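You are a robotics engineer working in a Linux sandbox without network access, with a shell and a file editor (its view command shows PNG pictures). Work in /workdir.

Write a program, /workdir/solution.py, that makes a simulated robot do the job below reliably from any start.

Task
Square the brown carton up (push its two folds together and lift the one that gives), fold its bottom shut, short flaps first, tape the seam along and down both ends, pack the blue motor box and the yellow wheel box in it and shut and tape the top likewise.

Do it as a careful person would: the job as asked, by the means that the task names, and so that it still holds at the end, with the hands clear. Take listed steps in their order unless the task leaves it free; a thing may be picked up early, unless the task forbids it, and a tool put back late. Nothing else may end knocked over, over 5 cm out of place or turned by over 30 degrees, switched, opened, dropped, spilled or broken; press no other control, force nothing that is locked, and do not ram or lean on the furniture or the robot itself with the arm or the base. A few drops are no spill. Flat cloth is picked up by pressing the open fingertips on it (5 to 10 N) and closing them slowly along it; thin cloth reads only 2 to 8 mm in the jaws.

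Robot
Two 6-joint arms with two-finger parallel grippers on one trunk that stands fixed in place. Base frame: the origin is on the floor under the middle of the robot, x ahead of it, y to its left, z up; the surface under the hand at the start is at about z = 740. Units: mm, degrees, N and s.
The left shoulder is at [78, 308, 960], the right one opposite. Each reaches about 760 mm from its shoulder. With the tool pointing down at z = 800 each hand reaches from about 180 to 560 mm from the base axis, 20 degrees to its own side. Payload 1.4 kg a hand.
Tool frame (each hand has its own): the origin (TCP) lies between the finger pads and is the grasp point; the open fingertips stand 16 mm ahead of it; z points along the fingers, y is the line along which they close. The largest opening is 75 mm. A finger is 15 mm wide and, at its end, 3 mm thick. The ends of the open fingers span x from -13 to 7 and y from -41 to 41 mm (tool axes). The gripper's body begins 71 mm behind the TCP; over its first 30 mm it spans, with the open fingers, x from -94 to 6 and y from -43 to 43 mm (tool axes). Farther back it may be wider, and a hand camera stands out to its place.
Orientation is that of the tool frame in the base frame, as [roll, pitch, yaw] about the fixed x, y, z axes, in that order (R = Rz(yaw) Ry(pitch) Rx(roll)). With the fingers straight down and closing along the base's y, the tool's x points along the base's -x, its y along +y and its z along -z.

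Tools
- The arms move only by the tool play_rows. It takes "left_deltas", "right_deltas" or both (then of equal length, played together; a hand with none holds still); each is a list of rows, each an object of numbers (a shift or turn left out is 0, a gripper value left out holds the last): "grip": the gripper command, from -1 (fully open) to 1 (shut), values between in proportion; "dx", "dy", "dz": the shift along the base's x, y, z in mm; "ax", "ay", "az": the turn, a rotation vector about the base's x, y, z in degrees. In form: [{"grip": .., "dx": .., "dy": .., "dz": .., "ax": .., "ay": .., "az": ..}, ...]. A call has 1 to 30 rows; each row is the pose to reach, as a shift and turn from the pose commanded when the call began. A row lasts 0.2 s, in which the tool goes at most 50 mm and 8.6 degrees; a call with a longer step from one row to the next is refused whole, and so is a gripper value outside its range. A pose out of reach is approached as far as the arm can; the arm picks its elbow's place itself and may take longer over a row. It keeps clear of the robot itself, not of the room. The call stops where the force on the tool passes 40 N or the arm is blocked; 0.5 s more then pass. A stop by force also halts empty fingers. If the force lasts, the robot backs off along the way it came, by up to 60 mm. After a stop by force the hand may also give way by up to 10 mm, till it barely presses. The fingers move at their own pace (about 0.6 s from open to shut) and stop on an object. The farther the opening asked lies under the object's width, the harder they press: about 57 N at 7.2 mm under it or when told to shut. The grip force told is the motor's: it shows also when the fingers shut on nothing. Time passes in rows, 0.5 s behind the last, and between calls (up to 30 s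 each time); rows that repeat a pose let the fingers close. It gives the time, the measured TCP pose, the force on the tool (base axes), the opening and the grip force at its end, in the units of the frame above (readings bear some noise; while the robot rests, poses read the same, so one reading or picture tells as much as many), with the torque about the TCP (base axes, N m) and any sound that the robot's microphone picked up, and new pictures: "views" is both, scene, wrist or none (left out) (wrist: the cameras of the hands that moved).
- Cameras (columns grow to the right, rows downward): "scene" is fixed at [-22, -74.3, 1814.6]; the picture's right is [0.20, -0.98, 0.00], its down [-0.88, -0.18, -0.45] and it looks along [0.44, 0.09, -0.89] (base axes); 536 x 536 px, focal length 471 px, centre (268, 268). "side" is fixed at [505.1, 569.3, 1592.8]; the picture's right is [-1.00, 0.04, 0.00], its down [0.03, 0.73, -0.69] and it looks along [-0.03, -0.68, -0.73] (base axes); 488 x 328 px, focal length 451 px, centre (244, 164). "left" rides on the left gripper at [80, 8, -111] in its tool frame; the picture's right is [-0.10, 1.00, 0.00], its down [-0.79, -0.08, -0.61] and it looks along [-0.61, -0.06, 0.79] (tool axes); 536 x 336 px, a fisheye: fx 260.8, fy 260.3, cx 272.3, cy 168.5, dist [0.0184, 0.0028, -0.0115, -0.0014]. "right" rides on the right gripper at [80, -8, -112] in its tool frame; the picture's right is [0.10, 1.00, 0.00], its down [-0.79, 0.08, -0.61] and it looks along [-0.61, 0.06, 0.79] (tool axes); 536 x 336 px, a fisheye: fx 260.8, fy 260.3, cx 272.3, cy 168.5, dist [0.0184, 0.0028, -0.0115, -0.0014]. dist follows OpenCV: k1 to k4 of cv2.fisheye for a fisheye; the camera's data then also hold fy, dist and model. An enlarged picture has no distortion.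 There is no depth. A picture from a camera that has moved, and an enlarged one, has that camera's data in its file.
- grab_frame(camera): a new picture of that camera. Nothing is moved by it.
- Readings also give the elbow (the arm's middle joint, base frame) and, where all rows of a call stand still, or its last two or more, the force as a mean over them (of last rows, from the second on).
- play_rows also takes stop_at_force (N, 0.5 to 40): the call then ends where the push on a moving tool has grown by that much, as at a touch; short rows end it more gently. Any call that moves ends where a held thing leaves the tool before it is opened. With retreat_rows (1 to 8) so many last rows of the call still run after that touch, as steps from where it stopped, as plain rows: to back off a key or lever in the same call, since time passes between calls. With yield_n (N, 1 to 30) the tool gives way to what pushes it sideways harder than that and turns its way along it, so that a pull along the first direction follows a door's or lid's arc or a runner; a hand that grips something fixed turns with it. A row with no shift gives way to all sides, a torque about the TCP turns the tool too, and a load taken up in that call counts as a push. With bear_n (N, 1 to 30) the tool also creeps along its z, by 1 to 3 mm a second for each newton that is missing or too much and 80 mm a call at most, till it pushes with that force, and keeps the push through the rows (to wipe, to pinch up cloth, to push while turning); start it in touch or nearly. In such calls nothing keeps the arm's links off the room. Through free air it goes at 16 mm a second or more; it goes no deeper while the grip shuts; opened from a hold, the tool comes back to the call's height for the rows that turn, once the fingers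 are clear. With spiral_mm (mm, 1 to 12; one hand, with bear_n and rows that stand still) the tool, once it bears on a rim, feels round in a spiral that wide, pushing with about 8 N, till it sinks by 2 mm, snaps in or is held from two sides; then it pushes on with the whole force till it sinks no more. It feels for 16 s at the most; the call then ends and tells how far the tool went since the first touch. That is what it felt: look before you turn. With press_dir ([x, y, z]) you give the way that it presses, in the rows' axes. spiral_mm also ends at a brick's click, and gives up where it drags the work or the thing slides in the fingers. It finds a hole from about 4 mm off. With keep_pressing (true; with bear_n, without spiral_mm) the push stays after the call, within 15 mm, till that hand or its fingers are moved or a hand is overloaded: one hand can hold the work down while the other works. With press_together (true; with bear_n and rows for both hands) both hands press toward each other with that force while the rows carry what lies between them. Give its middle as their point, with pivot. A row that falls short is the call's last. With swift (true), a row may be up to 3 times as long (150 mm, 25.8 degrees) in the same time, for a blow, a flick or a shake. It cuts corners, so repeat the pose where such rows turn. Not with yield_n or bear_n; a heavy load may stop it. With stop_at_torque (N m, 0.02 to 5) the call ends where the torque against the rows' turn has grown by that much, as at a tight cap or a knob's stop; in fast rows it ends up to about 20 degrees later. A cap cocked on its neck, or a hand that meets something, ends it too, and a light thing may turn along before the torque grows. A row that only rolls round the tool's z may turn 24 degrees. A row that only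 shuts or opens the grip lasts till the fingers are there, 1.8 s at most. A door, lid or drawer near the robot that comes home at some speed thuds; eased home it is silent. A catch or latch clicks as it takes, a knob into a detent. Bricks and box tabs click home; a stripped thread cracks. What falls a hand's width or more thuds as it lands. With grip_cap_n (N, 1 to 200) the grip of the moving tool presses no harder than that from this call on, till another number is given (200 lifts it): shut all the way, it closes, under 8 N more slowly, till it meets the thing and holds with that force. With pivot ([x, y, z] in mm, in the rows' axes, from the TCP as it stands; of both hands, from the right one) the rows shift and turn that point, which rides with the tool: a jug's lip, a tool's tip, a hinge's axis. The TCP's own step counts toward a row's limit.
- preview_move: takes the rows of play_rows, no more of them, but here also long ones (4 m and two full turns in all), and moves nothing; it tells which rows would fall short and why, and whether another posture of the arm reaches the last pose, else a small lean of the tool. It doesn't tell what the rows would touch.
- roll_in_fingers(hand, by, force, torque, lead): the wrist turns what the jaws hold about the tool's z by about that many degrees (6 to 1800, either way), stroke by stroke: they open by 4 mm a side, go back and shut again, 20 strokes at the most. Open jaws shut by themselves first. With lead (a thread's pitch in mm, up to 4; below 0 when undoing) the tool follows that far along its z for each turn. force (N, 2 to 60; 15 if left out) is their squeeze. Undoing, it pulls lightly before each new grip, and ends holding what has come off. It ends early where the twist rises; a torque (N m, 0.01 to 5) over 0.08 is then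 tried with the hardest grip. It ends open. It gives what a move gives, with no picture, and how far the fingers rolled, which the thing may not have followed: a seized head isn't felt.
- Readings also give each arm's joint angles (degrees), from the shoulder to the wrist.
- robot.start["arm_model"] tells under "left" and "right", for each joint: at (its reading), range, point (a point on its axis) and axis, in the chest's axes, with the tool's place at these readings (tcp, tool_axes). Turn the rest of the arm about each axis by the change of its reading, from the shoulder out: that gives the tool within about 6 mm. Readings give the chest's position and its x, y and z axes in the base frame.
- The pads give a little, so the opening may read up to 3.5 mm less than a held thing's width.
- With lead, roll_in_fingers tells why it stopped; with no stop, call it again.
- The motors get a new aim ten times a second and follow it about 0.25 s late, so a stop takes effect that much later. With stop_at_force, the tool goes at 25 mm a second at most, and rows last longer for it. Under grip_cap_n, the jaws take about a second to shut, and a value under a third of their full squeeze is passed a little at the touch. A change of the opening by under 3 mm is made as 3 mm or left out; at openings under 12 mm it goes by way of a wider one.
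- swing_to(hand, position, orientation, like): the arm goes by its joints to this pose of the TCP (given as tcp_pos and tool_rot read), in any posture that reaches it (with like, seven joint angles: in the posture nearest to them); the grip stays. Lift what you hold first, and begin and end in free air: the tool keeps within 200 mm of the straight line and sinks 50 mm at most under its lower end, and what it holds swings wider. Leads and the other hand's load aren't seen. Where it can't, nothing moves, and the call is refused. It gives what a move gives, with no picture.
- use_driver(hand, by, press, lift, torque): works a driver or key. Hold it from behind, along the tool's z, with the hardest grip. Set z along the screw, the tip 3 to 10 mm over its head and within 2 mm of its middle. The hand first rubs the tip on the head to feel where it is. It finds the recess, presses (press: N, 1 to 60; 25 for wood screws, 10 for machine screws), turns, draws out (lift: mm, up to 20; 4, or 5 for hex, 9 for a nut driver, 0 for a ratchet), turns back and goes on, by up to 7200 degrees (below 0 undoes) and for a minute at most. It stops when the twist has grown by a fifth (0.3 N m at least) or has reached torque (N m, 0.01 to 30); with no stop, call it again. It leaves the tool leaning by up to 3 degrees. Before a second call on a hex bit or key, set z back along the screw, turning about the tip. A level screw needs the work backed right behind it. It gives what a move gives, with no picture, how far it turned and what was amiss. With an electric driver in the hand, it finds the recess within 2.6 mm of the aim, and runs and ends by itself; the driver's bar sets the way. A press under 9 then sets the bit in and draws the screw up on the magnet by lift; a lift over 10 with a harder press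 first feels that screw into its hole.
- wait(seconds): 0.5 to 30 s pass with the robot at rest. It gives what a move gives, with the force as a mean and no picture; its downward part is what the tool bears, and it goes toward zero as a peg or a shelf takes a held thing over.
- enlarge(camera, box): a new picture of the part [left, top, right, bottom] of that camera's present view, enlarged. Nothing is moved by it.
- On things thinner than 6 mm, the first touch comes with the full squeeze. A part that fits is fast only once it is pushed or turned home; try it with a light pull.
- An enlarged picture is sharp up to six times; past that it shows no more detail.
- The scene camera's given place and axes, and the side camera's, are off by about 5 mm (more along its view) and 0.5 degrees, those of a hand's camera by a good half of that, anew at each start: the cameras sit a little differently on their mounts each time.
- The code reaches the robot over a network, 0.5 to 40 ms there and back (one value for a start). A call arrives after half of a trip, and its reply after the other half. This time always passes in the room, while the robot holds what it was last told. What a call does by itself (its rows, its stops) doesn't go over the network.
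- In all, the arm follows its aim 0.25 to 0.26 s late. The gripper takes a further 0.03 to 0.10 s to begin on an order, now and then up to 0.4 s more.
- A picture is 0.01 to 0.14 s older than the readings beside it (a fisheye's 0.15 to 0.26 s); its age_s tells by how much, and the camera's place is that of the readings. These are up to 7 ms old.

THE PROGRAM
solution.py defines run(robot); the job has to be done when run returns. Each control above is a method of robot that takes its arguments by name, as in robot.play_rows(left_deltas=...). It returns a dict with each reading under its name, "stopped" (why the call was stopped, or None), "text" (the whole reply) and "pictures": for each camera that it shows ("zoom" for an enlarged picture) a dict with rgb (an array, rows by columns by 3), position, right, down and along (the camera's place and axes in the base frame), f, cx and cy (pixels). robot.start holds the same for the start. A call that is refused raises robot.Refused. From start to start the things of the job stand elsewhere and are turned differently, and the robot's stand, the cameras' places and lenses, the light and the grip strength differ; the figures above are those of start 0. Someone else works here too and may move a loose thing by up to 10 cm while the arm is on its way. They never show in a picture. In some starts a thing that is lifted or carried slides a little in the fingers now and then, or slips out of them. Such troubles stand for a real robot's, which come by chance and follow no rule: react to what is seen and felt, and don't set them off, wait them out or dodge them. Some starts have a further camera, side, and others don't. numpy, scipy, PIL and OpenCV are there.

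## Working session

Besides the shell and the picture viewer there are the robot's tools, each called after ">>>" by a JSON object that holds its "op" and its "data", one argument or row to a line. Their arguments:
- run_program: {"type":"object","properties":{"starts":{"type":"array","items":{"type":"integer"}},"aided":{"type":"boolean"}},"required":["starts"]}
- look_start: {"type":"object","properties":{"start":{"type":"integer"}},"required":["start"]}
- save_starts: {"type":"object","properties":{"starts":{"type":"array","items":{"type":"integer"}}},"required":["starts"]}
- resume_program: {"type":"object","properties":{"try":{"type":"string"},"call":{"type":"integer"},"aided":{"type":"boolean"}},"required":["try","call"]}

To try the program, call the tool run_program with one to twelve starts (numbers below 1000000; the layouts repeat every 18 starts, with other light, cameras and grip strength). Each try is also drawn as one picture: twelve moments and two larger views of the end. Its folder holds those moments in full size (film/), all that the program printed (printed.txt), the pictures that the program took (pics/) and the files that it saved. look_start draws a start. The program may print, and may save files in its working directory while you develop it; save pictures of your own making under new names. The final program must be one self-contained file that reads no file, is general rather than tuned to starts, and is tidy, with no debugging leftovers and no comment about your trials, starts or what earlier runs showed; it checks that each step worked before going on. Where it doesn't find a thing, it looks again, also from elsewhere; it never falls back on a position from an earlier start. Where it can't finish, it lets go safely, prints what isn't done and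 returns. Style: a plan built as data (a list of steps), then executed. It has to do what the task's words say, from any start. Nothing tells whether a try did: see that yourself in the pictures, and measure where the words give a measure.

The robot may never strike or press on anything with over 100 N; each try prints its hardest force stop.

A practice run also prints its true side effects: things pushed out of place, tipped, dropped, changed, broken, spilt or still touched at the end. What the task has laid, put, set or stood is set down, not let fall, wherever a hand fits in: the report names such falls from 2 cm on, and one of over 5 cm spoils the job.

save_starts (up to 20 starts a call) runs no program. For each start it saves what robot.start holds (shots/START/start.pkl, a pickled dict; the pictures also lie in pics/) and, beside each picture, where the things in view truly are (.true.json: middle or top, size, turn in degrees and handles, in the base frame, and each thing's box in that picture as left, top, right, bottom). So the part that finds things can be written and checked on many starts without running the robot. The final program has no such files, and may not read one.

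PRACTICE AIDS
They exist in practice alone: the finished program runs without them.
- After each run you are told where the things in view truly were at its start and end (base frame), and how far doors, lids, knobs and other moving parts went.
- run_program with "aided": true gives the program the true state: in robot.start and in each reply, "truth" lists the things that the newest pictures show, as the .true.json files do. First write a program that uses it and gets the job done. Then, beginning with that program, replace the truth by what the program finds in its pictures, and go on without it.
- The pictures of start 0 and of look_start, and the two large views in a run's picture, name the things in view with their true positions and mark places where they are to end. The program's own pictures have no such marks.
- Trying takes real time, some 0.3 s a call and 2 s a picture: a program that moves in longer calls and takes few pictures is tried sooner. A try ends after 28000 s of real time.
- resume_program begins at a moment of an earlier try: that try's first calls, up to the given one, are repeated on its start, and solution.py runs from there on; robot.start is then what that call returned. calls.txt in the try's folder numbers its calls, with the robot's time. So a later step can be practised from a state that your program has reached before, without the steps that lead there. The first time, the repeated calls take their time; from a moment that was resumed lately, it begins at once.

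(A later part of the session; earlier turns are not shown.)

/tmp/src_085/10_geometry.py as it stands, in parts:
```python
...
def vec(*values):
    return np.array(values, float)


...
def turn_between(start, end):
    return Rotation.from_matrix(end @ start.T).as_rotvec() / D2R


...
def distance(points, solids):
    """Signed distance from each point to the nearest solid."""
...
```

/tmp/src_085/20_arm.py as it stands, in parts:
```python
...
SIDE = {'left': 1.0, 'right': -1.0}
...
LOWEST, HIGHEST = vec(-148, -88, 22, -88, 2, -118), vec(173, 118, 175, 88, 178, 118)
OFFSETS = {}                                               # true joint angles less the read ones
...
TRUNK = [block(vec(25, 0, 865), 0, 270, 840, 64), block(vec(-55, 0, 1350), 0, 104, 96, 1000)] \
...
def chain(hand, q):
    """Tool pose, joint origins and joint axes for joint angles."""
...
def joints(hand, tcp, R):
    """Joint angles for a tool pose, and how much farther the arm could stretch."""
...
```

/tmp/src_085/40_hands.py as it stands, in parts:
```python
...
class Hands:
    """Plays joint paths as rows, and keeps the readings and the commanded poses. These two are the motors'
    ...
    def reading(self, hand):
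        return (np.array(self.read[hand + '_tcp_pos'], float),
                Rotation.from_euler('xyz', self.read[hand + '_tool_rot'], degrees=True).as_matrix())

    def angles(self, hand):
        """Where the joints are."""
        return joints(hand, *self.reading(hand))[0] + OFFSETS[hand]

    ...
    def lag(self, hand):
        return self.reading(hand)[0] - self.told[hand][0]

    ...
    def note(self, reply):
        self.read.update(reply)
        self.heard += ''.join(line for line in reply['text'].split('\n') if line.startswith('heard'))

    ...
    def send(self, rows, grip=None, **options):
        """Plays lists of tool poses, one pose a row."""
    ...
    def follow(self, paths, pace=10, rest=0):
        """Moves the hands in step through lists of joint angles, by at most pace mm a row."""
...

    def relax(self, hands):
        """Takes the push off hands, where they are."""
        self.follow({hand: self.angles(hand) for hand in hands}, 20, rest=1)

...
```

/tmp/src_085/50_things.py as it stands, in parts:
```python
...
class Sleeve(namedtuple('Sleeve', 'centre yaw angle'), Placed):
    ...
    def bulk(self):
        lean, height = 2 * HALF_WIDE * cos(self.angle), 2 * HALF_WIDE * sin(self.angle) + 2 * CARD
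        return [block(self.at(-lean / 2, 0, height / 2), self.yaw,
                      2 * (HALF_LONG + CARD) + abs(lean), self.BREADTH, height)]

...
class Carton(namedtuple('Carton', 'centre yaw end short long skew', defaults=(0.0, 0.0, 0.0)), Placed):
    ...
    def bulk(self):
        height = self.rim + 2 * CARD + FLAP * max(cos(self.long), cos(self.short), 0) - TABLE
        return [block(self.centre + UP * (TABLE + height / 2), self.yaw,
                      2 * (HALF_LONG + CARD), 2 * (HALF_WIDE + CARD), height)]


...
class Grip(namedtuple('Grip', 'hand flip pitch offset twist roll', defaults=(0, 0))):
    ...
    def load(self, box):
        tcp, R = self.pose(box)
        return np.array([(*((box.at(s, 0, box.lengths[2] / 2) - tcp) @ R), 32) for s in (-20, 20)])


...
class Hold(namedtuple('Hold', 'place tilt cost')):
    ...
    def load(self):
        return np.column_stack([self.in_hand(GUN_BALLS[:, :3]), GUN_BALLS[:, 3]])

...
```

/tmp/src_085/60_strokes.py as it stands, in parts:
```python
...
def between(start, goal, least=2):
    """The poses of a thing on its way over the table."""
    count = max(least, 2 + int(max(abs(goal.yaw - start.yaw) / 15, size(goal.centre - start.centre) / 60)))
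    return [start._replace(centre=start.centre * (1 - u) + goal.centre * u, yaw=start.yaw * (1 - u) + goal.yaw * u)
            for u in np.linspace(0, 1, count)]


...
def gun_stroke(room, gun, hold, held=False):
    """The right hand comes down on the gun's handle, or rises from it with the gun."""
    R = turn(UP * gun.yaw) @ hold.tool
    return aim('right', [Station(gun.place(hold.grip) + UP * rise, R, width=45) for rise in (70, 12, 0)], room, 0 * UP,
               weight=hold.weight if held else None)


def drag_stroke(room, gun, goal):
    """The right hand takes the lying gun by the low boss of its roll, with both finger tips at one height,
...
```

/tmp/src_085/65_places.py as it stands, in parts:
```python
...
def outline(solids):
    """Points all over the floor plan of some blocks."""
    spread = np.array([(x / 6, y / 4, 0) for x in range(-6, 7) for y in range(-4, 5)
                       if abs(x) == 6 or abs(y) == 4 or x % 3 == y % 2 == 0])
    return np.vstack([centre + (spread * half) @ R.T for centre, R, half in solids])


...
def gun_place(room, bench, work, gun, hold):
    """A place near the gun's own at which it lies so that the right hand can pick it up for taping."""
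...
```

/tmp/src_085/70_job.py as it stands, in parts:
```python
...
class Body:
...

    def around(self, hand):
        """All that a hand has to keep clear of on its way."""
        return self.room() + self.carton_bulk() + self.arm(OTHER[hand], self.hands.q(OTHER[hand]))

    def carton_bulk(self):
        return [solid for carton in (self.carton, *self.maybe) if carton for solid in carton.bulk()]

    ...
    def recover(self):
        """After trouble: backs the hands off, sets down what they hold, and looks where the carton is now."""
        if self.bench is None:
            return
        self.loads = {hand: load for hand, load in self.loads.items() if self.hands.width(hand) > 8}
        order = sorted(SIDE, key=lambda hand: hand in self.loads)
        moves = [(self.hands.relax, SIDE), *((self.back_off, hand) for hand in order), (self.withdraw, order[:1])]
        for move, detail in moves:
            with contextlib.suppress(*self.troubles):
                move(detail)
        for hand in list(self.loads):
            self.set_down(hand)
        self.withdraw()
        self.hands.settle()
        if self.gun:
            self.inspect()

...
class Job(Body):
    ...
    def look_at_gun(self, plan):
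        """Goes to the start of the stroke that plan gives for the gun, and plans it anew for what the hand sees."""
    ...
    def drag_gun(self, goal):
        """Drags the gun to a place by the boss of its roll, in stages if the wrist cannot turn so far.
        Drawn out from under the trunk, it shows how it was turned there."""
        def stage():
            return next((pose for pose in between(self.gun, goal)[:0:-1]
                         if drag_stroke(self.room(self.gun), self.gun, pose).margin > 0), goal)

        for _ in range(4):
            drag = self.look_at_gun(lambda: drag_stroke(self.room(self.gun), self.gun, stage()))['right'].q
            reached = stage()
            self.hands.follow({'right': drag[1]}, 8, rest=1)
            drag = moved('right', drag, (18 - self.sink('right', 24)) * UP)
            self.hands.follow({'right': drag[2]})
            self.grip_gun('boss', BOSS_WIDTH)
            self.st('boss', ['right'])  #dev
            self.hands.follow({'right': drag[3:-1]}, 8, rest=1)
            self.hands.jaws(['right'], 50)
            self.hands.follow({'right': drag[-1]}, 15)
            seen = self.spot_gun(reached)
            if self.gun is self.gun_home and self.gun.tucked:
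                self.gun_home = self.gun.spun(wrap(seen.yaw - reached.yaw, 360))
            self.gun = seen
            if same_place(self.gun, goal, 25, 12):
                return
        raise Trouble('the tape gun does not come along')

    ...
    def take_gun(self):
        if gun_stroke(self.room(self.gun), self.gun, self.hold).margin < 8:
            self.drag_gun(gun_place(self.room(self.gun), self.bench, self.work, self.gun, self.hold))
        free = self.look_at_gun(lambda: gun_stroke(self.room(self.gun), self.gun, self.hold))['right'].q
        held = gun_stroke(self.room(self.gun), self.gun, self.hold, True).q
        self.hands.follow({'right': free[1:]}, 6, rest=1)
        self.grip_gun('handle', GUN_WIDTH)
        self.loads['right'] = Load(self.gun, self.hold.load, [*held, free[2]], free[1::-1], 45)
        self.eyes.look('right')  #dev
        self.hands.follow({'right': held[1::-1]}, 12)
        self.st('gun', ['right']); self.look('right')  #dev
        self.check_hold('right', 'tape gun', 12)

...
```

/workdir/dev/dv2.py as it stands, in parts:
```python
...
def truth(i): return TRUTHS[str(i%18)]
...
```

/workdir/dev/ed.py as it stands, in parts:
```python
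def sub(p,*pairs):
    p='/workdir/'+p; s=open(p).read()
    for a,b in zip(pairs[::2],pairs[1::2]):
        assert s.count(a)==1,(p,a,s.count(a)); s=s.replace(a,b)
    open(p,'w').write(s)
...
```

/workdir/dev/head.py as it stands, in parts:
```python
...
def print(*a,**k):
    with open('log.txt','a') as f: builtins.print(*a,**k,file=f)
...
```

```bash
cd /workdir; tail -12 runs/085_start125/printed.txt | cut -c1-400; cat > /tmp/t7.py <<'E'
exec(open('/workdir/dev/dv2.py').read())
L=[json.loads(l) for l in open('runs/085_start125/truth.jsonl')]
seen=set()
for l in L:
    if l[0]>=526 and l[0] not in seen and l[0]<560:
        seen.add(l[0])
        o=[]
        for h in SIDE:
            p,r,w=l[3][h][:3]; R=Rotation.from_euler('xyz',r,degrees=True).as_matrix()
            o.append((np.array(p),joints(h,np.array(p),R)[0]))
        print(l[0],*o[0],*o[1])
E
python3 /tmp/t7.py; sed -n 60,125p src/20_arm.py; cat dev/head.py | head -90
```

```text
GAVE UP in 10
    span = np.hypot(ahead, above)
    bend = np.arccos(np.clip((span ** 2 - UPPER_ARM ** 2 - FOREARM ** 2) / (2 * UPPER_ARM * FOREARM), -1, 1)) / D2R
    lift = atan2(ahead, above) - atan2(FOREARM * sin(bend), UPPER_ARM + FOREARM * cos(bend))
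    swing = np.arcsin(np.clip(dot(z, np.cross(UP, out)), -1, 1)) / D2R
    under = mix(UP, out, pitch + 90)
    roll = atan2(dot(np.cross(under, x), z), dot(under, x))
    q = np.stack([-side * bearing(hub), lift, bend + CRANK, pitch - lift - bend - CRANK,
                  90 + side * swing, -side * roll], -1)
    return q, UPPER_ARM + FOREARM - span


def give(links, at, force):
    """How far the soft joints must be told beyond their angles to push with a force at a point."""
    return dot(np.cross(links.axes, at[..., None, :] - links.origins), force[..., None, :]) / STIFFNESS


def slack(hand, q):
    return np.minimum(q - OFFSETS[hand] - LOWEST, HIGHEST - q + OFFSETS[hand]).min(-1)


def huddle(links):
    """How far the hand keeps from its own upper arm."""
    shoulder, elbow = links.origins[..., 1:2, :], links.origins[..., 2:3, :]
    balls, upper = links.tcp[..., None, :] + PALM[:, :3] @ np.swapaxes(links.R, -1, -2) - shoulder, unit(elbow - shoulder)
    return (size(balls - np.clip(dot(balls, upper), 0, UPPER_ARM)[..., None] * upper) - PALM[:, 3]).min(-1) - 40


def hull(links, width, load=()):
    """Centres and radii of balls that cover the hand, what it holds and the arm."""
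    fingers = [(FINGER + vec(0, width / 2, 0, 0)) * vec(1, sign, 1, 1) for sign in (1, -1)]
    balls = np.vstack(fingers + [PALM, np.reshape(load, (-1, 4))])
    centres = links.tcp[..., None, :] + balls[:, :3] @ np.swapaxes(links.R, -1, -2)
    o = links.origins
    limbs = np.stack([o[..., k, :] * (1 - u) + o[..., k + 1, :] * u for k, u, _ in LIMBS], -2)
    return np.concatenate([centres, limbs], -2), np.append(balls[:, 3], [r for _, _, r in LIMBS])


def arm_solids(hand, q, width=WIDEST, load=()):
    """An arm, with what it holds, as an obstacle for the other one."""
    links = chain(hand, q)
    parts = [Solid(links.tcp + links.R @ vec(*centre), links.R, vec(*half)) for centre, half in (
        ((-10, 0, -8), (20, width / 2 + 10, 24)), ((-42, 0, -62), (52, max(45, width / 2 + 30), 32)),
        ((-44, 0, -135), (32, 32, 45)), ((50, 0, -120), (55, 20, 20)))]
    for k in (1, 2, 3, 4):
        a, b = links.origins[k:k + 2]
        parts.append(Solid((a + b) / 2, axes(b - a, links.axes[3]), vec(38, 38, size(b - a) / 2 + 32)))
    return parts + [Solid(links.origins[2], parts[5].axes, vec(50, 50, 50))] \
        + [Solid(links.tcp + links.R @ ball[:3], links.R, 0.8 * ball[[3, 3, 3]]) for ball in load]


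def arm_parts(hand, q, width):
    """An arm as it hides things in a picture."""
    links = chain(hand, q)
    finger = (FINGER[:, None, :3] + (FINGER[:, None, 3:] + 1) * np.vstack([np.eye(3), -np.eye(3)])).reshape(-1, 3)
    finger = np.vstack([finger, [(x, y, 17) for x in (-5, 8) for y in (-1, 4)]]) + vec(0, width / 2, 0)
    rail = corners(block(vec(-44, 0, -84), 0, 108, 96, 32))
    return [links.tcp + part @ links.R.T for part in (finger, finger * vec(1, -1, 1), rail)] \
        + [corners(solid._replace(half=solid.half + 8)) for solid in arm_solids(hand, q, width)[2:]]


def moved(hand, q, by):
    """Joint angles for the same tool pose, shifted."""
    links = chain(hand, q)
    return joints(hand, links.tcp + by, links.R)[0]




# ===== dev =====
import json,traceback,time as _t,builtins
from PIL import Image
np.set_printoptions(precision=0,suppress=True,linewidth=170)
def print(*a,**k):
    with open('log.txt','a') as f: builtins.print(*a,**k,file=f)
def shout(*a): print(*a); builtins.print(*a)
def enc(x):
    if isinstance(x,tuple) and hasattr(x,'_fields'): return {'NT':type(x).__name__,'v':[enc(v) for v in x]}
    if isinstance(x,np.ndarray): return {'A':x.tolist()}
    if isinstance(x,dict): return {'D':[[k,enc(v)] for k,v in x.items()]}
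    if isinstance(x,tuple): return {'T':[enc(v) for v in x]}
    if isinstance(x,list): return [enc(v) for v in x]
    if isinstance(x,np.generic): return x.item()
    if x is None or isinstance(x,(int,float,str,bool)): return x
    return None
def dec(x):
    if isinstance(x,list): return [dec(v) for v in x]
    if not isinstance(x,dict): return x
    if 'NT' in x: return globals()[x['NT']](*dec(x['v']))
    if 'A' in x: return np.array(x['A'])
    if 'D' in x: return {k:dec(v) for k,v in x['D']}
    return tuple(dec(x['T']))
def jl(name,x):
    with open(name,'a') as f: f.write(json.dumps(x)+'\n')
class Count:
    def __init__(s,r): s.r=r; s.n=BASE; s.start=r.start; s.Refused=getattr(r,'Refused',Exception); s.T={}; s.all={}; s.tr(r.start)
    def tr(s,r):
        if r.get('pictures') and r.get('truth') is not None:
            T={t['name']:t for t in r['truth']}; s.T.update(T); s.all.update(T); jl('truth.jsonl',[s.n,list(r['pictures']),r['truth']])
    def __getattr__(s,k):
        f=getattr(s.r,k)
        def g(**kw):
            if k=='play_rows': s.T={}
            s.n+=1; r=f(**kw); s.tr(r); return r
        return g
def true_carton(T,prior):
    P=lambda n:vec(*T['brown carton'+n]['centre'])
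    ang=[T[k]['now'] for k in('brown carton left wall','brown carton right wall') if k in T] or [180-T[k]['now'] for k in ('brown carton back wall',) if k in T]
    if not ang: return None
    ang=ang[0]; ins=T.get('brown carton inside')
    y=(T.get('brown carton') or ins or {'yaw':prior.yaw})['yaw']; yaw=prior.yaw+wrap(y-prior.yaw,180); a=heading(yaw)
    if isinstance(prior,Sleeve):
        for n,off in (('',0),(' left wall',-120+85*cos(ang)),(' back wall',170*cos(ang)),(' right wall',120+85*cos(ang))):
            if 'brown carton'+n in T: return Sleeve(P(n)*FLAT+a*off,yaw,ang)
    pairs=[(P(u)+P(v))/2 for u,v in(('',' back wall'),(' left wall',' right wall')) if 'brown carton'+u in T and 'brown carton'+v in T]
    if not pairs and not ins: return None
    c=pairs[0]*FLAT if pairs else vec(*ins['top'][:2],0)
    f=lambda ns:np.mean([T[k]['now'] for k in (f'brown carton {n} {prior.end} flap' for n in ns) if k in T] or [-1])
    return Carton(c,yaw,prior.end,f(('left','right')),f(('front','back')))
def true_thing(T,th):
    if isinstance(th,(Sleeve,Carton)): return true_carton(T,th)
    t=T.get({'red':'red tape gun','blue':'blue motor box','yellow':'yellow wheel box'}[th.paint])
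    return t and th._replace(centre=vec(*t['centre'][:2],0),yaw=th.yaw+wrap(t['yaw']-th.yaw,360 if th.paint=='red' else 180))
def angles(T):
    g=lambda *ns:'/'.join('%d'%T[k]['now'] if k in T else '-' for k in('brown carton '+n for n in ns))
    return f"w {g('left wall','right wall')} B {g('left bottom flap','right bottom flap','front bottom flap','back bottom flap')} T {g('left top flap','right top flap','front top flap','back top flap')} t{T.get('brown carton',{}).get('tilt','')}"
HELP=True
FORCE=lambda s:s.gun_home.centre[1]<-485 or s.gun_home.centre[0]>520
class Eyes(Eyes):
    def shoot(s,name):
        r=super().shoot(name); jl('shots.jsonl',[s.hands.robot.n,name,enc(r[2])]); return r
class Dev(Job):
    def __init__(s,robot):
        s.r=Count(robot); super().__init__(s.r); s.k=0; s.S=[]; s.loud=True; s.pairs=[]; s.gauge=(0.,0*UP)
        if STATE:
            d=dec(STATE); s.hands.told=d.pop('told'); OFFSETS.update(d.pop('OFFSETS')); s.eyes.__dict__.update(d.pop('eyes_')); s.__dict__.update(d); s.pictures=[]
            if 'folding' not in d and 'work' in d: s.folding={e:place_for(short_strokes,TRUNK+s.bench.bulk(),s.bench,s.work,e) for e in RIM}
    def keep(s,step):
        d={k:v for k,v in s.__dict__.items() if k not in('r','hands','eyes','k','S','loud','pictures','troubles')}; d['told']=s.hands.told; d['step']=step
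        d['eyes_']=dict(askew=s.eyes.askew,seats=s.eyes.seats); d['OFFSETS']=OFFSETS
        s.S.append((s.r.n,enc(d))); json.dump(s.S,open('state.json','w'))
    def log(s,*a):
        if a[0]!='margins' or s.loud or min(m for m,c in a[1].values())<3: print('  ',*a)
    def said(s,tag,m,quiet=False):
        th=m.thing; tr=true_thing(s.r.all if tag.startswith('seek') else s.r.T,th)
        o=f'  [{s.r.n}] {tag} {th.centre[:2]} {th.yaw:.0f} {[v if isinstance(v,str) else round(v) for v in th[2:]] if th.paint=="card" else ""} seen {m.seen:.2f} share {m.share:.2f}'
        if tr:
            if tag.startswith('seek') and m.good and len(s.pairs)<4:
                s.pairs.append((tr.centre,th.centre))
                if len(s.pairs)==4:
                    A,B=np.array(s.pairs).transpose(1,0,2); a,b=A-A.mean(0),B-B.mean(0); w=float(atan2(np.cross(a,b)[:,2].sum(),(a*b).sum()))
                    s.gauge=(w,B.mean(0)-turn(UP*w)@A.mean(0)); print('   gauge %.1f'%w,(B-A).mean(0),'res',(B-A@turn(-UP*w)-s.gauge[1])[:,:2].tolist().__repr__()[:0],np.round(B-A@turn(-UP*w)-s.gauge[1])[:,:2].ravel())
            tr=tr._replace(centre=turn(UP*s.gauge[0])@tr.centre+s.gauge[1],yaw=tr.yaw+s.gauge[0])
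            e=th.centre-tr.centre; o+=f' ERR {e[:2]} {th.yaw-tr.yaw:.1f}'+(' '+angles(s.r.T) if th.paint=='card' and not quiet else '')
            if size(e)>8 or abs(th.yaw-tr.yaw)>4: o+=' <<<'
        jl('said.jsonl',[s.r.n,tag,enc(m),enc(tr)])
        if not quiet or '<<<' in o or not m.good: print(o)Traceback (most recent call last):
  File "/tmp/t7.py", line 9, in <module>
    p,r,w=l[3][h][:3]; R=Rotation.from_euler('xyz',r,degrees=True).as_matrix()
          ~^^^
IndexError: list index out of range
```

```bash
cd /workdir; sed -n 90,140p dev/head.py; cat > /tmp/t7.py <<'E'
exec(open('/workdir/dev/dv2.py').read())
def dec(x):
    if isinstance(x,list): return [dec(v) for v in x]
    if not isinstance(x,dict): return x
    if 'A' in x: return np.array(x['A'])
    if 'D' in x: return {k:dec(v) for k,v in x['D']}
    return tuple(dec(x['T']))
for l in open('runs/085_start125/shots.jsonl'):
    l=json.loads(l)
    if 520<l[0]<560: print(l[0],l[1],dec(l[2]))
E
python3 /tmp/t7.py | head; ls runs/085_start125 | head -30; grep -v "^ " runs/085_start125/printed.txt | head -20 | cut -c1-200
```

```text
        if not quiet or '<<<' in o or not m.good: print(o)
    def helped(s,what,call,prior,tol=15):
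        got=call(); tr=true_thing(s.r.T,got)
        if tr is not None:
            tr=tr._replace(centre=turn(UP*s.gauge[0])@tr.centre+s.gauge[1],yaw=tr.yaw+s.gauge[0])
            if size(got.centre-tr.centre)>tol or abs(got.yaw-tr.yaw)>(7 if got.paint=='card' else 16): print('VISIONFAIL',s.r.n,what)
        return got
    def inspect(s,*o):
        s.carton=s.helped('inspect',lambda:Job.inspect(s,*o),s.carton); return s.carton
    def spot(s,name,thing,hand): return s.helped('spot '+name,lambda:Job.spot(s,name,thing,hand),thing)
    def st(s,tag,hs=SIDE):
        o=f'  [{s.r.n}] {tag}'
        for h in hs:
            o+=f" |{h[0]} p{s.hands.place(h,0*UP)} e{s.hands.lag(h)} F{np.array(s.hands.read[h+'_contact_force'])} w{s.hands.width(h):.0f}"
        print(o,{w:s.hands.heard.count(w) for w in('thud','rip','snap','crack','click') if w in s.hands.heard} or '')
    def peek(s,sz=500,force=False):
        if not (s.loud or force) or s.carton is None: return
        at=s.carton.centre+UP*840; c=CAMS.get('scene') or s.r.start['pictures'].get('scene')
        d=at-c['position']; z=d@c['along']; px=np.array([c['cx']+c['f']*(d@c['right'])/z,c['cy']+c['f']*(d@c['down'])/z])
        H,W=c.get('hw') or c['rgb'].shape[:2]; hs=min(sz/2*c['f']/z,H/2-1); px=np.clip(px,[hs,hs],[W-hs,H-hs])
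        p=s.r.enlarge(camera='scene',box=[int(px[0]-hs),int(px[1]-hs),int(px[0]+hs),int(px[1]+hs)])['pictures']['zoom']
        s.k+=1; Image.fromarray(p['rgb']).save(f'x{s.k:02d}.png')
        c=true_carton(s.r.T,s.carton)
        print(f'     x{s.k}',*(() if c is None else (c.centre[:2],round(c.yaw),angles(s.r.T))))
    def troubled(s,e):
        print(''.join(traceback.format_tb(e.__traceback__)[-4:]).replace('File "solution.py", ','').replace('~','').replace('^','')[-600:]); print('TROUBLE in',s.now,':',str(e)[:150]); s.st('now'); s.peek(force=True)
    def steps(s,last,loud=()):
        for k in range(getattr(s,'step',0),last):
            title,f,*a=PLAN[k]; s.keep(k); s.jammed=s.jammed or (k==13 and FORCE(s)); s.now=k; s.loud=k in loud; print(f'[{s.r.n}] {k} {title} t={s.hands.read.get("t",0):.0f}')
            try:
                if not s.perform(title,lambda s,*a:getattr(s,f.__name__)(*a),*a): shout('GAVE UP in',k); return
            except Exception as e:
                print(traceback.format_exc()[-900:]); shout('CRASH in',k,title,':',repr(e)); s.st('now'); s.peek(force=True); return
        s.keep(last); shout(f'[{s.r.n}] end t={s.hands.read.get("t",0):.0f}')
521 scene {'left': (array([ -0.9,  25.3, 124.7,   6.2,  16.3, -79.9]), 0.0), 'right': (array([ -9.7,  47.1,  84.9,  78. ,  11.8, -89.4]), 0.0)}
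522 left {'left': (array([ -0.9,  25.3, 124.7,   6.2,  16.3, -79.9]), 0.0), 'right': (array([ -9.7,  47.1,  84.9,  78. ,  11.8, -89.4]), 0.0)}
523 right {'left': (array([ -0.9,  25.3, 124.7,   6.2,  16.3, -79.9]), 0.0), 'right': (array([ -9.7,  47.1,  84.9,  78. ,  11.8, -89.4]), 0.0)}
525 scene {'left': (array([ -0.8,  25.3, 124.7,   6.1,  16.3, -79.8]), 0.0), 'right': (array([ -9.7,  47.1,  84.9,  78. ,  11.8, -89.4]), 0.0)}
526 left {'left': (array([ -0.8,  25.3, 124.7,   6.1,  16.3, -79.8]), 0.0), 'right': (array([ -9.7,  47.1,  84.9,  78. ,  11.8, -89.4]), 0.0)}
527 right {'left': (array([ -0.8,  25.3, 124.7,   6.1,  16.3, -79.8]), 0.0), 'right': (array([ -9.7,  47.1,  84.9,  78. ,  11.8, -89.4]), 0.0)}
calls.txt
film
film.png
log.txt
pics
printed.txt
said.jsonl
shots.jsonl
solution.py
state.json
truth.jsonl
x01.png
x02.png
x03.png
x04.png
x05.png
x06.png
x07.png
x08.png
x09.png
x10.png
x11.png
x12.png
x13.png
x14.png
GAVE UP in 10
```

```bash
cd /workdir; cp -r src /tmp/src_085b; python3 - <<'E'
import sys; sys.path.insert(0,'dev')
from ed import *
sub('src/70_job.py',
"""    def around(self, hand):
""","""    def gun_room(self):
        return self.room(self.gun) + self.carton_bulk()

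    def around(self, hand):
""",
"""                         if drag_stroke(self.room(self.gun), self.gun, pose).margin > 0), goal)""",
"""                         if drag_stroke(self.gun_room(), self.gun, pose).margin > 0), goal)""",
"""drag_stroke(self.room(self.gun), self.gun, stage()))""","""drag_stroke(self.gun_room(), self.gun, stage()))""",
"""        if gun_stroke(self.room(self.gun), self.gun, self.hold).margin < 8:
            self.drag_gun(gun_place(self.room(self.gun), self.bench, self.work, self.gun, self.hold))
        free = self.look_at_gun(lambda: gun_stroke(self.room(self.gun), self.gun, self.hold))['right'].q
""","""        if gun_stroke(self.gun_room(), self.gun, self.hold).margin < 8:
            self.drag_gun(gun_place(self.gun_room(), self.bench, self.work, self.gun, self.hold))
        free = self.look_at_gun(lambda: gun_stroke(self.gun_room(), self.gun, self.hold))['right'].q
""")
E
sed -i 's/^FORCE=.*/FORCE=lambda s:False/' dev/head.py; sed -n '/^class Run/,$p' dev/dv2.py | head -40; cat > /tmp/t8.py <<'E'
exec(open('/workdir/dev/dv2.py').read())
print(chain('left',vec(-25,5.9,102.6,71.5,90.4,-24.8)).tcp, chain('right',vec(-41.8,3.2,98.2,78.3,90.3,-41.7)).tcp)
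def dec(x):
    if isinstance(x,list): return [dec(v) for v in x]
    if not isinstance(x,dict): return x
    if 'NT' in x: return globals()[x['NT']](*dec(x['v']))
    if 'A' in x: return np.array(x['A'])
    if 'D' in x: return {k:dec(v) for k,v in x['D']}
    return tuple(dec(x['T']))
for d in sorted(glob.glob('runs/08[45]_*'),key=lambda d:int(d.split('start')[1])%18):
    S=[dec(s[1]) for s in json.load(open(d+'/state.json'))]
    s=[s for s in S if s['step']==9]
    if not s: continue
    s=s[0]; OFFSETS.update(s['OFFSETS'])
    room=TRUNK+s['bench'].bulk()+[x for b in s['boxes'].values() for x in b.bulk()]
    c=s['carton']; gun=s['gun']; hold=s['hold']; o=f"{int(d.split('start')[1])%18:2d} {d[5:]} gap {distance(outline(gun.bulk()),c.bulk()).min():.0f}"
    for r in (room,room+c.bulk()):
        m=gun_stroke(r,gun,hold).margin; o+=f' | grip {m:.0f}'
        if m<8:
            g=gun_place(r,s['bench'],s['work'],gun,hold)
            ms=[round(drag_stroke(r,gun,p).margin) for p in (g,between(gun,g)[1])]
            o+=f' drag {ms} grip {gun_stroke(r,g,hold).margin:.0f}'
            if r is not room:
                top=c._replace(end='top',long=90,short=90)
                o+=f' back {drag_stroke(room+top.bulk(),g,gun).margin:.0f}'
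    print(o,flush=True)
E
time python3 /tmp/t8.py
```

```text
class Run:
    """offline access to a dev run: .pic(call), .state, .said"""
    def __init__(s,d,cal=True):
        s.d=d=glob.glob(f'/workdir/runs/{d}*')[0] if not d.startswith('/') else d
        s.shots={n:(name,_dec(a)) for n,name,a in map(json.loads,open(d+'/shots.jsonl'))}
        s.states=[(n,_dec(e)) for n,e in json.load(open(d+'/state.json'))] if os.path.exists(d+'/state.json') else []
        s.said=[(n,t,_dec(m),_dec(tr)) for n,t,m,tr in map(json.loads,open(d+'/said.jsonl'))] if os.path.exists(d+'/said.jsonl') else []
        s.eyes=Eyes(None); s.cal=s.states[-1][1] if cal and s.states else None; s.use()
        F=[f for f in sorted(glob.glob(d+'/pics/*.png'),key=lambda f:int(os.path.basename(f).split('_')[0])) if not os.path.basename(f).startswith('000') and 'zoom' not in f]
        s.files=dict(zip(s.shots,F))
    def use(s):
        if s.cal: OFFSETS.update(s.cal['OFFSETS']); s.eyes.__dict__.update(s.cal['eyes_'])
        else: OFFSETS.update({h:np.zeros(6) for h in SIDE})
    def raw(s,n):
        name,arms=s.shots[n]; assert name in s.files[n],(name,s.files[n]); return name,loadpic(s.files[n]),arms
    def pic(s,n): s.use(); return s.eyes.develop(*s.raw(n))
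    def before(s,n,k=3): return [s.pic(m) for m in [m for m in s.shots if m<=n][-k:]]
def masked(p,parts=()):
    im=p.camera['rgb'].copy(); im[p.layers[...,3]<0.5]//=2; im[...,2][p.layers[...,3]<0.5]+=60
    return outl(im,p.camera,parts)
def viewpic(v,parts):
    e=v.evidence; im=np.dstack([128+127*np.maximum(e,0)-100*np.maximum(-e,0)]+[128-100*np.abs(e)]*2).astype(np.uint8).copy()
    return outl(im,v.camera,parts)
[285.5 427.  961.8] [ 229.6 -492.5  993.9]
 0 085_start108 gap 334 | grip -11 drag [30, 22] grip 35 | grip -11 drag [30, 22] grip 35 back 24
 1 084_start91 gap 368 | grip -45 drag [11, 12] grip 25 | grip -45 drag [11, 12] grip 25 back 11
 2 085_start110 gap 437 | grip -31 drag [32, 33] grip 34 | grip -31 drag [32, 33] grip 34 back 33
 3 085_start111 gap 18 | grip -1 drag [17, 20] grip 33 | grip -1 drag [15, 20] grip 33 back 17
 3 084_start93 gap 20 | grip -2 drag [17, 20] grip 33 | grip -2 drag [17, 20] grip 33 back 17
 4 084_start94 gap 20 | grip -1 drag [22, 24] grip 39 | grip -1 drag [23, 24] grip 39 back 22
 4 085_start112 gap -2 | grip -2 drag [17, 23] grip 37 | grip -2 drag [12, 12] grip 37 back 18
 5 084_start95 gap 388 | grip -30 drag [21, 21] grip 25 | grip -30 drag [21, 21] grip 25 back 23
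 6 084_start96 gap 330 | grip -24 drag [26, 26] grip 31 | grip -24 drag [26, 26] grip 31 back 26
 7 085_start115 gap 92 | grip -31 drag [16, 13] grip 25 | grip -31 drag [16, 13] grip 25 back 13
 9 085_start117 gap 99 | grip -34 drag [12, 12] grip 26 | grip -34 drag [12, 12] grip 26 back 12
10 084_start100 gap 444 | grip -41 drag [25, 25] grip 18 | grip -41 drag [25, 25] grip 18 back 28
10 085_start118 gap 441 | grip -49 drag [25, 23] grip 13 | grip -49 drag [25, 23] grip 13 back 24
11 084_start101 gap 441 | grip -61 drag [22, 25] grip 14 | grip -61 drag [22, 25] grip 14 back 27
11 085_start119 gap 325 | grip -63 drag [21, 20] grip 16 | grip -63 drag [21, 20] grip 16 back 22
13 084_start103 gap 88 | grip 1 drag [14, 14] grip 31 | grip 1 drag [14, 14] grip 31 back 14
13 085_start121 gap 60 | grip 4 drag [13, 13] grip 31 | grip 4 drag [13, 13] grip 31 back 13
14 084_start104 gap 500 | grip -21 drag [28, 28] grip 17 | grip -21 drag [28, 28] grip 17 back 29
14 085_start122 gap 482 | grip -23 drag [27, 27] grip 18 | grip -23 drag [27, 27] grip 18 back 29
15 084_start105 gap 322 | grip -41 drag [27, 34] grip 36 | grip -41 drag [27, 34] grip 36 back 25
17 084_start107 gap 104 | grip -57 drag [9, 2] grip 28 | grip -57 drag [9, 2] grip 28 back 9
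17 085_start125 gap 109 | grip -58 drag [10, 1] grip 28 | grip -58 drag [10, 1] grip 28 back 10
real	1m23.273s
user	1m22.819s
sys	0m0.086s
```

```bash
cd /workdir; python3 - <<'E'
import sys; sys.path.insert(0,'dev')
from ed import *
sub('src/40_hands.py',
'''    def relax(self, hands):
''','''    def unwind(self, hand):
        """Takes a hand back and up by its joints if its wrist is at the end where poses no longer tell the joints."""
        q = np.delete(self.read[hand + '_joint angles'], 2)
        if q[4] < 8:
            q = np.clip(q + vec(-10, -10, 0, 0, 15, 0), LOWEST + 3, HIGHEST - 3)
            links = chain(hand, q)
            self.note(self.robot.swing_to(hand=hand, position=links.tcp.tolist(), like=np.insert(q, 2, 0).tolist(),
                                          orientation=Rotation.from_matrix(links.R).as_euler('xyz', degrees=True).tolist()))
            self.told[hand] = links.tcp, links.R

    def relax(self, hands):
''')
sub('src/70_job.py',
"""        moves = [(self.hands.relax, SIDE), *((self.back_off, hand) for hand in order), (self.withdraw, order[:1])]
""","""        moves = [*((self.hands.unwind, hand) for hand in order), (self.hands.relax, SIDE),
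                 *((self.back_off, hand) for hand in order), (self.withdraw, order[:1])]
""")
E
cat src/10_geometry.py src/20_arm.py src/40_hands.py > solution.py; cat >> solution.py <<'E'
np.set_printoptions(precision=1,suppress=True,linewidth=170)
def run(robot):
    H=Hands(robot)
    def st(t,h): print(t,H.reading(h)[0],'lag',H.lag(h),'rot',turn_between(H.told[h][1],H.reading(h)[1]),np.array(H.read[h+'_joint angles']),'ik',H.angles(h))
    for h in SIDE:
        st('start',h)
        q0=H.q(h); q1=vec(-10,10,85,75,11,-89)
        H.follow({h:np.linspace(q0,vec(-10,-10,95,75,90,-10),5)[1:]},35)
        H.follow({h:np.linspace(H.q(h),q1,12)[1:]},35,rest=2); st('near',h)
        l=chain(h,np.array([q1+vec(0,0,0,0,-k,0) for k in (4,8,12,16,20)]))
        try: H.send({h:list(zip(l.tcp,l.R))})
        except Trouble as e: print('T',e)
        st('end',h)
        try: H.relax([h])
        except Exception as e: print('T',e)
        st('relaxed',h)
        try: H.unwind(h)
        except Exception as e: print('T',repr(e))
        print(H.read['text'][:200])
        st('unwound',h)
        H.follow({h:np.linspace(H.q(h),vec(-10,-10,95,75,90,-10),12)[1:]},35,rest=2); st('back',h)
        H.follow({h:np.linspace(H.q(h),q0,5)[1:]},35,rest=2); st('home',h)
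E
cat dev/final.sh
```

```text
#!/bin/bash
cd /workdir; cat src/*.py | grep -v '#dev$' > solution.py; python3 -m py_compile solution.py && wc -l solution.py
```

>>> {"op": "run_program", "data": {
  "starts": [125]
}}

```text
start 125: the program ran to its end; ended at 37 s after 14 calls; force stops 0; side effects: none; picture: runs/086_start125/film.png
truly, at the start (base frame, mm): brown carton middle [355.0, 100.0, 742.0], turned -92.0 degrees; blue motor box middle [532.0, 264.0, 764.0], turned -93.0 degrees; brown carton inside top [311.0, 102.0, 828.0], turned -92.0 degrees; yellow wheel box middle [556.0, 453.0, 760.0], turned -66.0 degrees; brown carton back bottom flap middle [254.0, -66.0, 752.0], turned to 0.0 degrees (shut 90.0, open 0.0); brown carton back wall middle [348.0, -70.0, 752.0], turned to 178.0 degrees (shut 90.0, open 0.0); brown carton front bottom flap middle [262.0, 104.0, 742.0], turned to 0.0 degrees (shut 90.0, open 0.0); brown carton left bottom flap middle [267.0, 139.0, 749.0], turned to 0.0 degrees (shut 90.0, open 0.0); brown carton left wall middle [357.0, 135.0, 749.0], turned to 2.0 degrees (shut 90.0, open 0.0); brown carton back top flap middle [442.0, -74.0, 752.0], turned to 0.0 degrees (shut 90.0, open 0.0); brown carton front top flap middle [449.0, 96.0, 742.0], turned to 0.0 degrees (shut 90.0, open 0.0); brown carton left top flap middle [447.0, 131.0, 749.0], turned to 0.0 degrees (shut 90.0, open 0.0)
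truly, at the end (base frame, mm): brown carton middle [355.0, 100.0, 742.0], turned -92.0 degrees; blue motor box middle [532.0, 264.0, 764.0], turned -93.0 degrees; brown carton inside top [311.0, 102.0, 828.0], turned -92.0 degrees; yellow wheel box middle [556.0, 453.0, 760.0], turned -66.0 degrees; brown carton back bottom flap middle [254.0, -66.0, 752.0], turned to 0.0 degrees (shut 90.0, open 0.0); brown carton back wall middle [348.0, -70.0, 752.0], turned to 178.0 degrees (shut 90.0, open 0.0); brown carton front bottom flap middle [262.0, 104.0, 742.0], turned to 0.0 degrees (shut 90.0, open 0.0); brown carton left bottom flap middle [267.0, 139.0, 749.0], turned to 0.0 degrees (shut 90.0, open 0.0); brown carton left wall middle [357.0, 135.0, 749.0], turned to 2.0 degrees (shut 90.0, open 0.0); brown carton back top flap middle [442.0, -74.0, 752.0], turned to 0.0 degrees (shut 90.0, open 0.0); brown carton front top flap middle [449.0, 96.0, 742.0], turned to 0.0 degrees (shut 90.0, open 0.0); brown carton left top flap middle [447.0, 131.0, 749.0], turned to 0.0 degrees (shut 90.0, open 0.0)
truly, parts that move: brown carton back bottom flap turns from 90 (shut) to 0 (open) degrees: 0 at the start, 0 to 0 on the way, 0 at the end; brown carton back wall turns from 90 (shut) to 0 (open) degrees: 178 at the start, 178 to 178 on the way, 178 at the end; brown carton front bottom flap turns from 90 (shut) to 0 (open) degrees: 0 at the start, 0 to 0 on the way, 0 at the end; brown carton left bottom flap turns from 90 (shut) to 0 (open) degrees: 0 at the start, 0 to 0 on the way, 0 at the end; brown carton left wall turns from 90 (shut) to 0 (open) degrees: 2 at the start, 2 to 2 on the way, 2 at the end; brown carton back top flap turns from 90 (shut) to 0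 (open) degrees: 0 at the start, 0 to 0 on the way, 0 at the end; brown carton front top flap turns from 90 (shut) to 0 (open) degrees: 0 at the start, 0 to 0 on the way, 0 at the end; brown carton left top flap turns from 90 (shut) to 0 (open) degrees: 0 at the start, 0 to 0 on the way, 0 at the end
w 3: joint 5 at its end (1 is at the shoulder); short by 9.0 mm and 3.0 degrees)']
T a pose was out of reach
end [ 421.6  197.7 1134.9] lag [0. 0. 0.] rot [0. 0. 0.] [-10.1  10.9   0.   83.7  76.8   2.8 -90.4] ik [-10.   11.2  83.2  77.7   2.8 -91.1]
relaxed [ 420.3  197.4 1134.9] lag [-1.3 -0.3  0. ] rot [-0.1  0.3  0.1] [-10.1  10.9   0.   83.7  77.6   2.8 -90.9] ik [-10.   10.2  84.4  75.3   2.8 -88.6]
t: 9.5
left_tcp_pos: [403.8, 271.7, 1146.7]
left_tool_rot: [132.6, 64.3, 65.2]
left_contact_force: [2.7, 3.7, 3.2]
left_torque: [-0.06, -0.03, -0.04]
left_width: 75.0
left_gripper_force: 0.1
left_join
unwound [ 403.8  271.7 1146.7] lag [-0.9 -0.5 -1.1] rot [ 0.1  0.1 -0.1] [-20.1   1.    0.   83.8  78.2  17.9 -91.7] ik [-20.    0.8  83.9  77.9  17.9 -91.3]
back [ 308.   350.7 1059.6] lag [-0.7 -1.  -0.9] rot [-0.1 -0.1 -0.3] [ -9.9 -10.4   0.   95.6  74.8  89.8 -10.2] ik [ -9.9 -10.3  95.5  74.7  89.8 -10.2]
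home [268.2 358.6 963.3] lag [-0.5 -0.5  0.7] rot [-0.1  0.1 -0.1] [-13.   -2.6   0.  110.9  71.8  90.  -13.3] ik [-13.   -2.4 110.9  71.8  90.  -13.3]
start [273.2   4.9 963.3] lag [0.  0.  0.1] rot [0. 0. 0.] [49.8 28.6  0.  72.5 78.7 89.9 49.7] ik [49.7 28.7 72.4 78.8 89.9 49.6]
near [ 421.1 -207.7 1110.2] lag [-0.8 -0.8 -1. ] rot [-0.4  0.   0.1] [-10.1  10.2   0.   84.8  76.3  11.4 -90.3] ik [-10.1  10.3  84.5  76.5  11.4 -90.4]
   STOP None ['right hand out of reach, approached as far as the arm can: row 3 (row 3: joint 5 at its end (1 is at the shoulder); short by 9.0 mm and 3.0 degrees)']
T a pose was out of reach
end [ 419.3 -197.  1134. ] lag [0. 0. 0.] rot [0. 0. 0.] [-10.   10.3   0.   84.9  75.9   2.4 -89.9] ik [-10.   10.5  84.4  76.8   2.4 -90.7]
relaxed [ 419.3 -197.  1133.9] lag [-0.   0.1  0.1] rot [ 0. -0.  0.] [-10.   10.3   0.   84.9  75.9   2.5 -89.9] ik [-10.   10.5  84.5  76.8   2.5 -90.6]
t: 27.9
left_tcp_pos: [268.0, 358.6, 963.2]
left_tool_rot: [-180.0, -0.2, 179.7]
left_contact_force: [0.3, -0.3, 0.3]
left_torque: [-0.04, -0.01, -0.01]
left_width: 75.0
left_gripper_force: 0.0
left_j
unwound [ 405.1 -271.  1147. ] lag [0.2 0.2 0.2] rot [ 0.1  0.1 -0.1] [-20.1   0.3   0.   85.   75.7  17.4 -89.7] ik [-20.    0.3  85.   75.7  17.4 -89.5]
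back [ 309.  -351.5 1059.4] lag [ 0.3  0.2 -1.1] rot [ 0.1 -0.1  0. ] [-10.1 -10.2   0.   95.4  74.7  89.8 -10.1] ik [-10.  -10.1  95.4  74.7  89.9 -10. ]
home [274.    5.7 962.7] lag [ 0.8  0.8 -0.5] rot [ 0.  -0.2  0.4] [49.9 28.7  0.  72.4 78.6 90.  49.4] ik [49.8 28.9 72.2 78.6 90.  49.3]
```

```bash
cd /workdir; bash dev/final.sh; python3 -m pyflakes solution.py 2>&1 | head; awk 'length>130' solution.py | wc -l; awk '{print length}' solution.py | sort -n | tail -1; python3 - <<'E'
import ast,re,collections
src=open('solution.py').read(); t=ast.parse(src)
names=collections.Counter(re.findall(r'[A-Za-z_]\w*',src))
defs=set()
for n in ast.walk(t):
    if isinstance(n,(ast.FunctionDef,ast.ClassDef)): defs.add(n.name)
    elif isinstance(n,ast.Name) and isinstance(n.ctx,ast.Store): defs.add(n.id)
    elif isinstance(n,ast.Attribute) and isinstance(n.ctx,ast.Store): defs.add(n.attr)
    elif isinstance(n,ast.alias): defs.add(n.asname or n.name)
print('once',[d for d in defs if names[d]<2])
for f in ast.walk(t):
    if isinstance(f,ast.FunctionDef):
        st={n.id for n in ast.walk(f) if isinstance(n,ast.Name) and isinstance(n.ctx,ast.Store)}|{a.arg for a in f.args.args}
        ld={n.id for n in ast.walk(f) if isinstance(n,ast.Name) and isinstance(n.ctx,ast.Load)}
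        u=st-ld-{'_','self'}
        if u: print(f.name,u)
E
grep -n "print(\|open(\|truth\|debug\|trial\|layout\|start [0-9]" solution.py; sed -n 1,30p solution.py; grep -c "" solution.py; cat -s solution.py | wc -l
```

```text
2620 solution.py
python3.13: No module named pyflakes
0
130
once ['run']
2253:            lift = strokes['right'] if self.carton.angle > 5 else self.break_open(strokes, height)
2263:    def break_open(self, strokes, height):
2584:                print(f'Could not {title}: {trouble}.')
2616:            print('Not done: ' + '; '.join(title for title, *_ in PLAN[k:]) + '.')
2618:    print('The carton is packed, shut and taped.')
"""Squares a flat carton up, folds and tapes its bottom, packs two boxes in it, and folds and tapes its top.

The job is the list PLAN at the end of this file. Each step looks where the things are, plans its strokes on
a model of the arms and the room, plays them, and checks the result before the next step begins.
"""
import contextlib
import itertools
import math
from collections import namedtuple

import cv2
import numpy as np
from scipy.optimize import least_squares
from scipy.spatial.transform import Rotation

# ----------------------------------------------------------------------------------------- geometry
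# Lengths are in mm, angles in degrees and forces in N, all in the base frame.

D2R = math.pi / 180
UP = np.array([0.0, 0.0, 1.0])
FLAT = np.array([1.0, 1.0, 0.0])
TABLE = 740.0


def vec(*values):
    return np.array(values, float)


def size(v):
    return np.linalg.norm(v, axis=-1)
2620
2466
```

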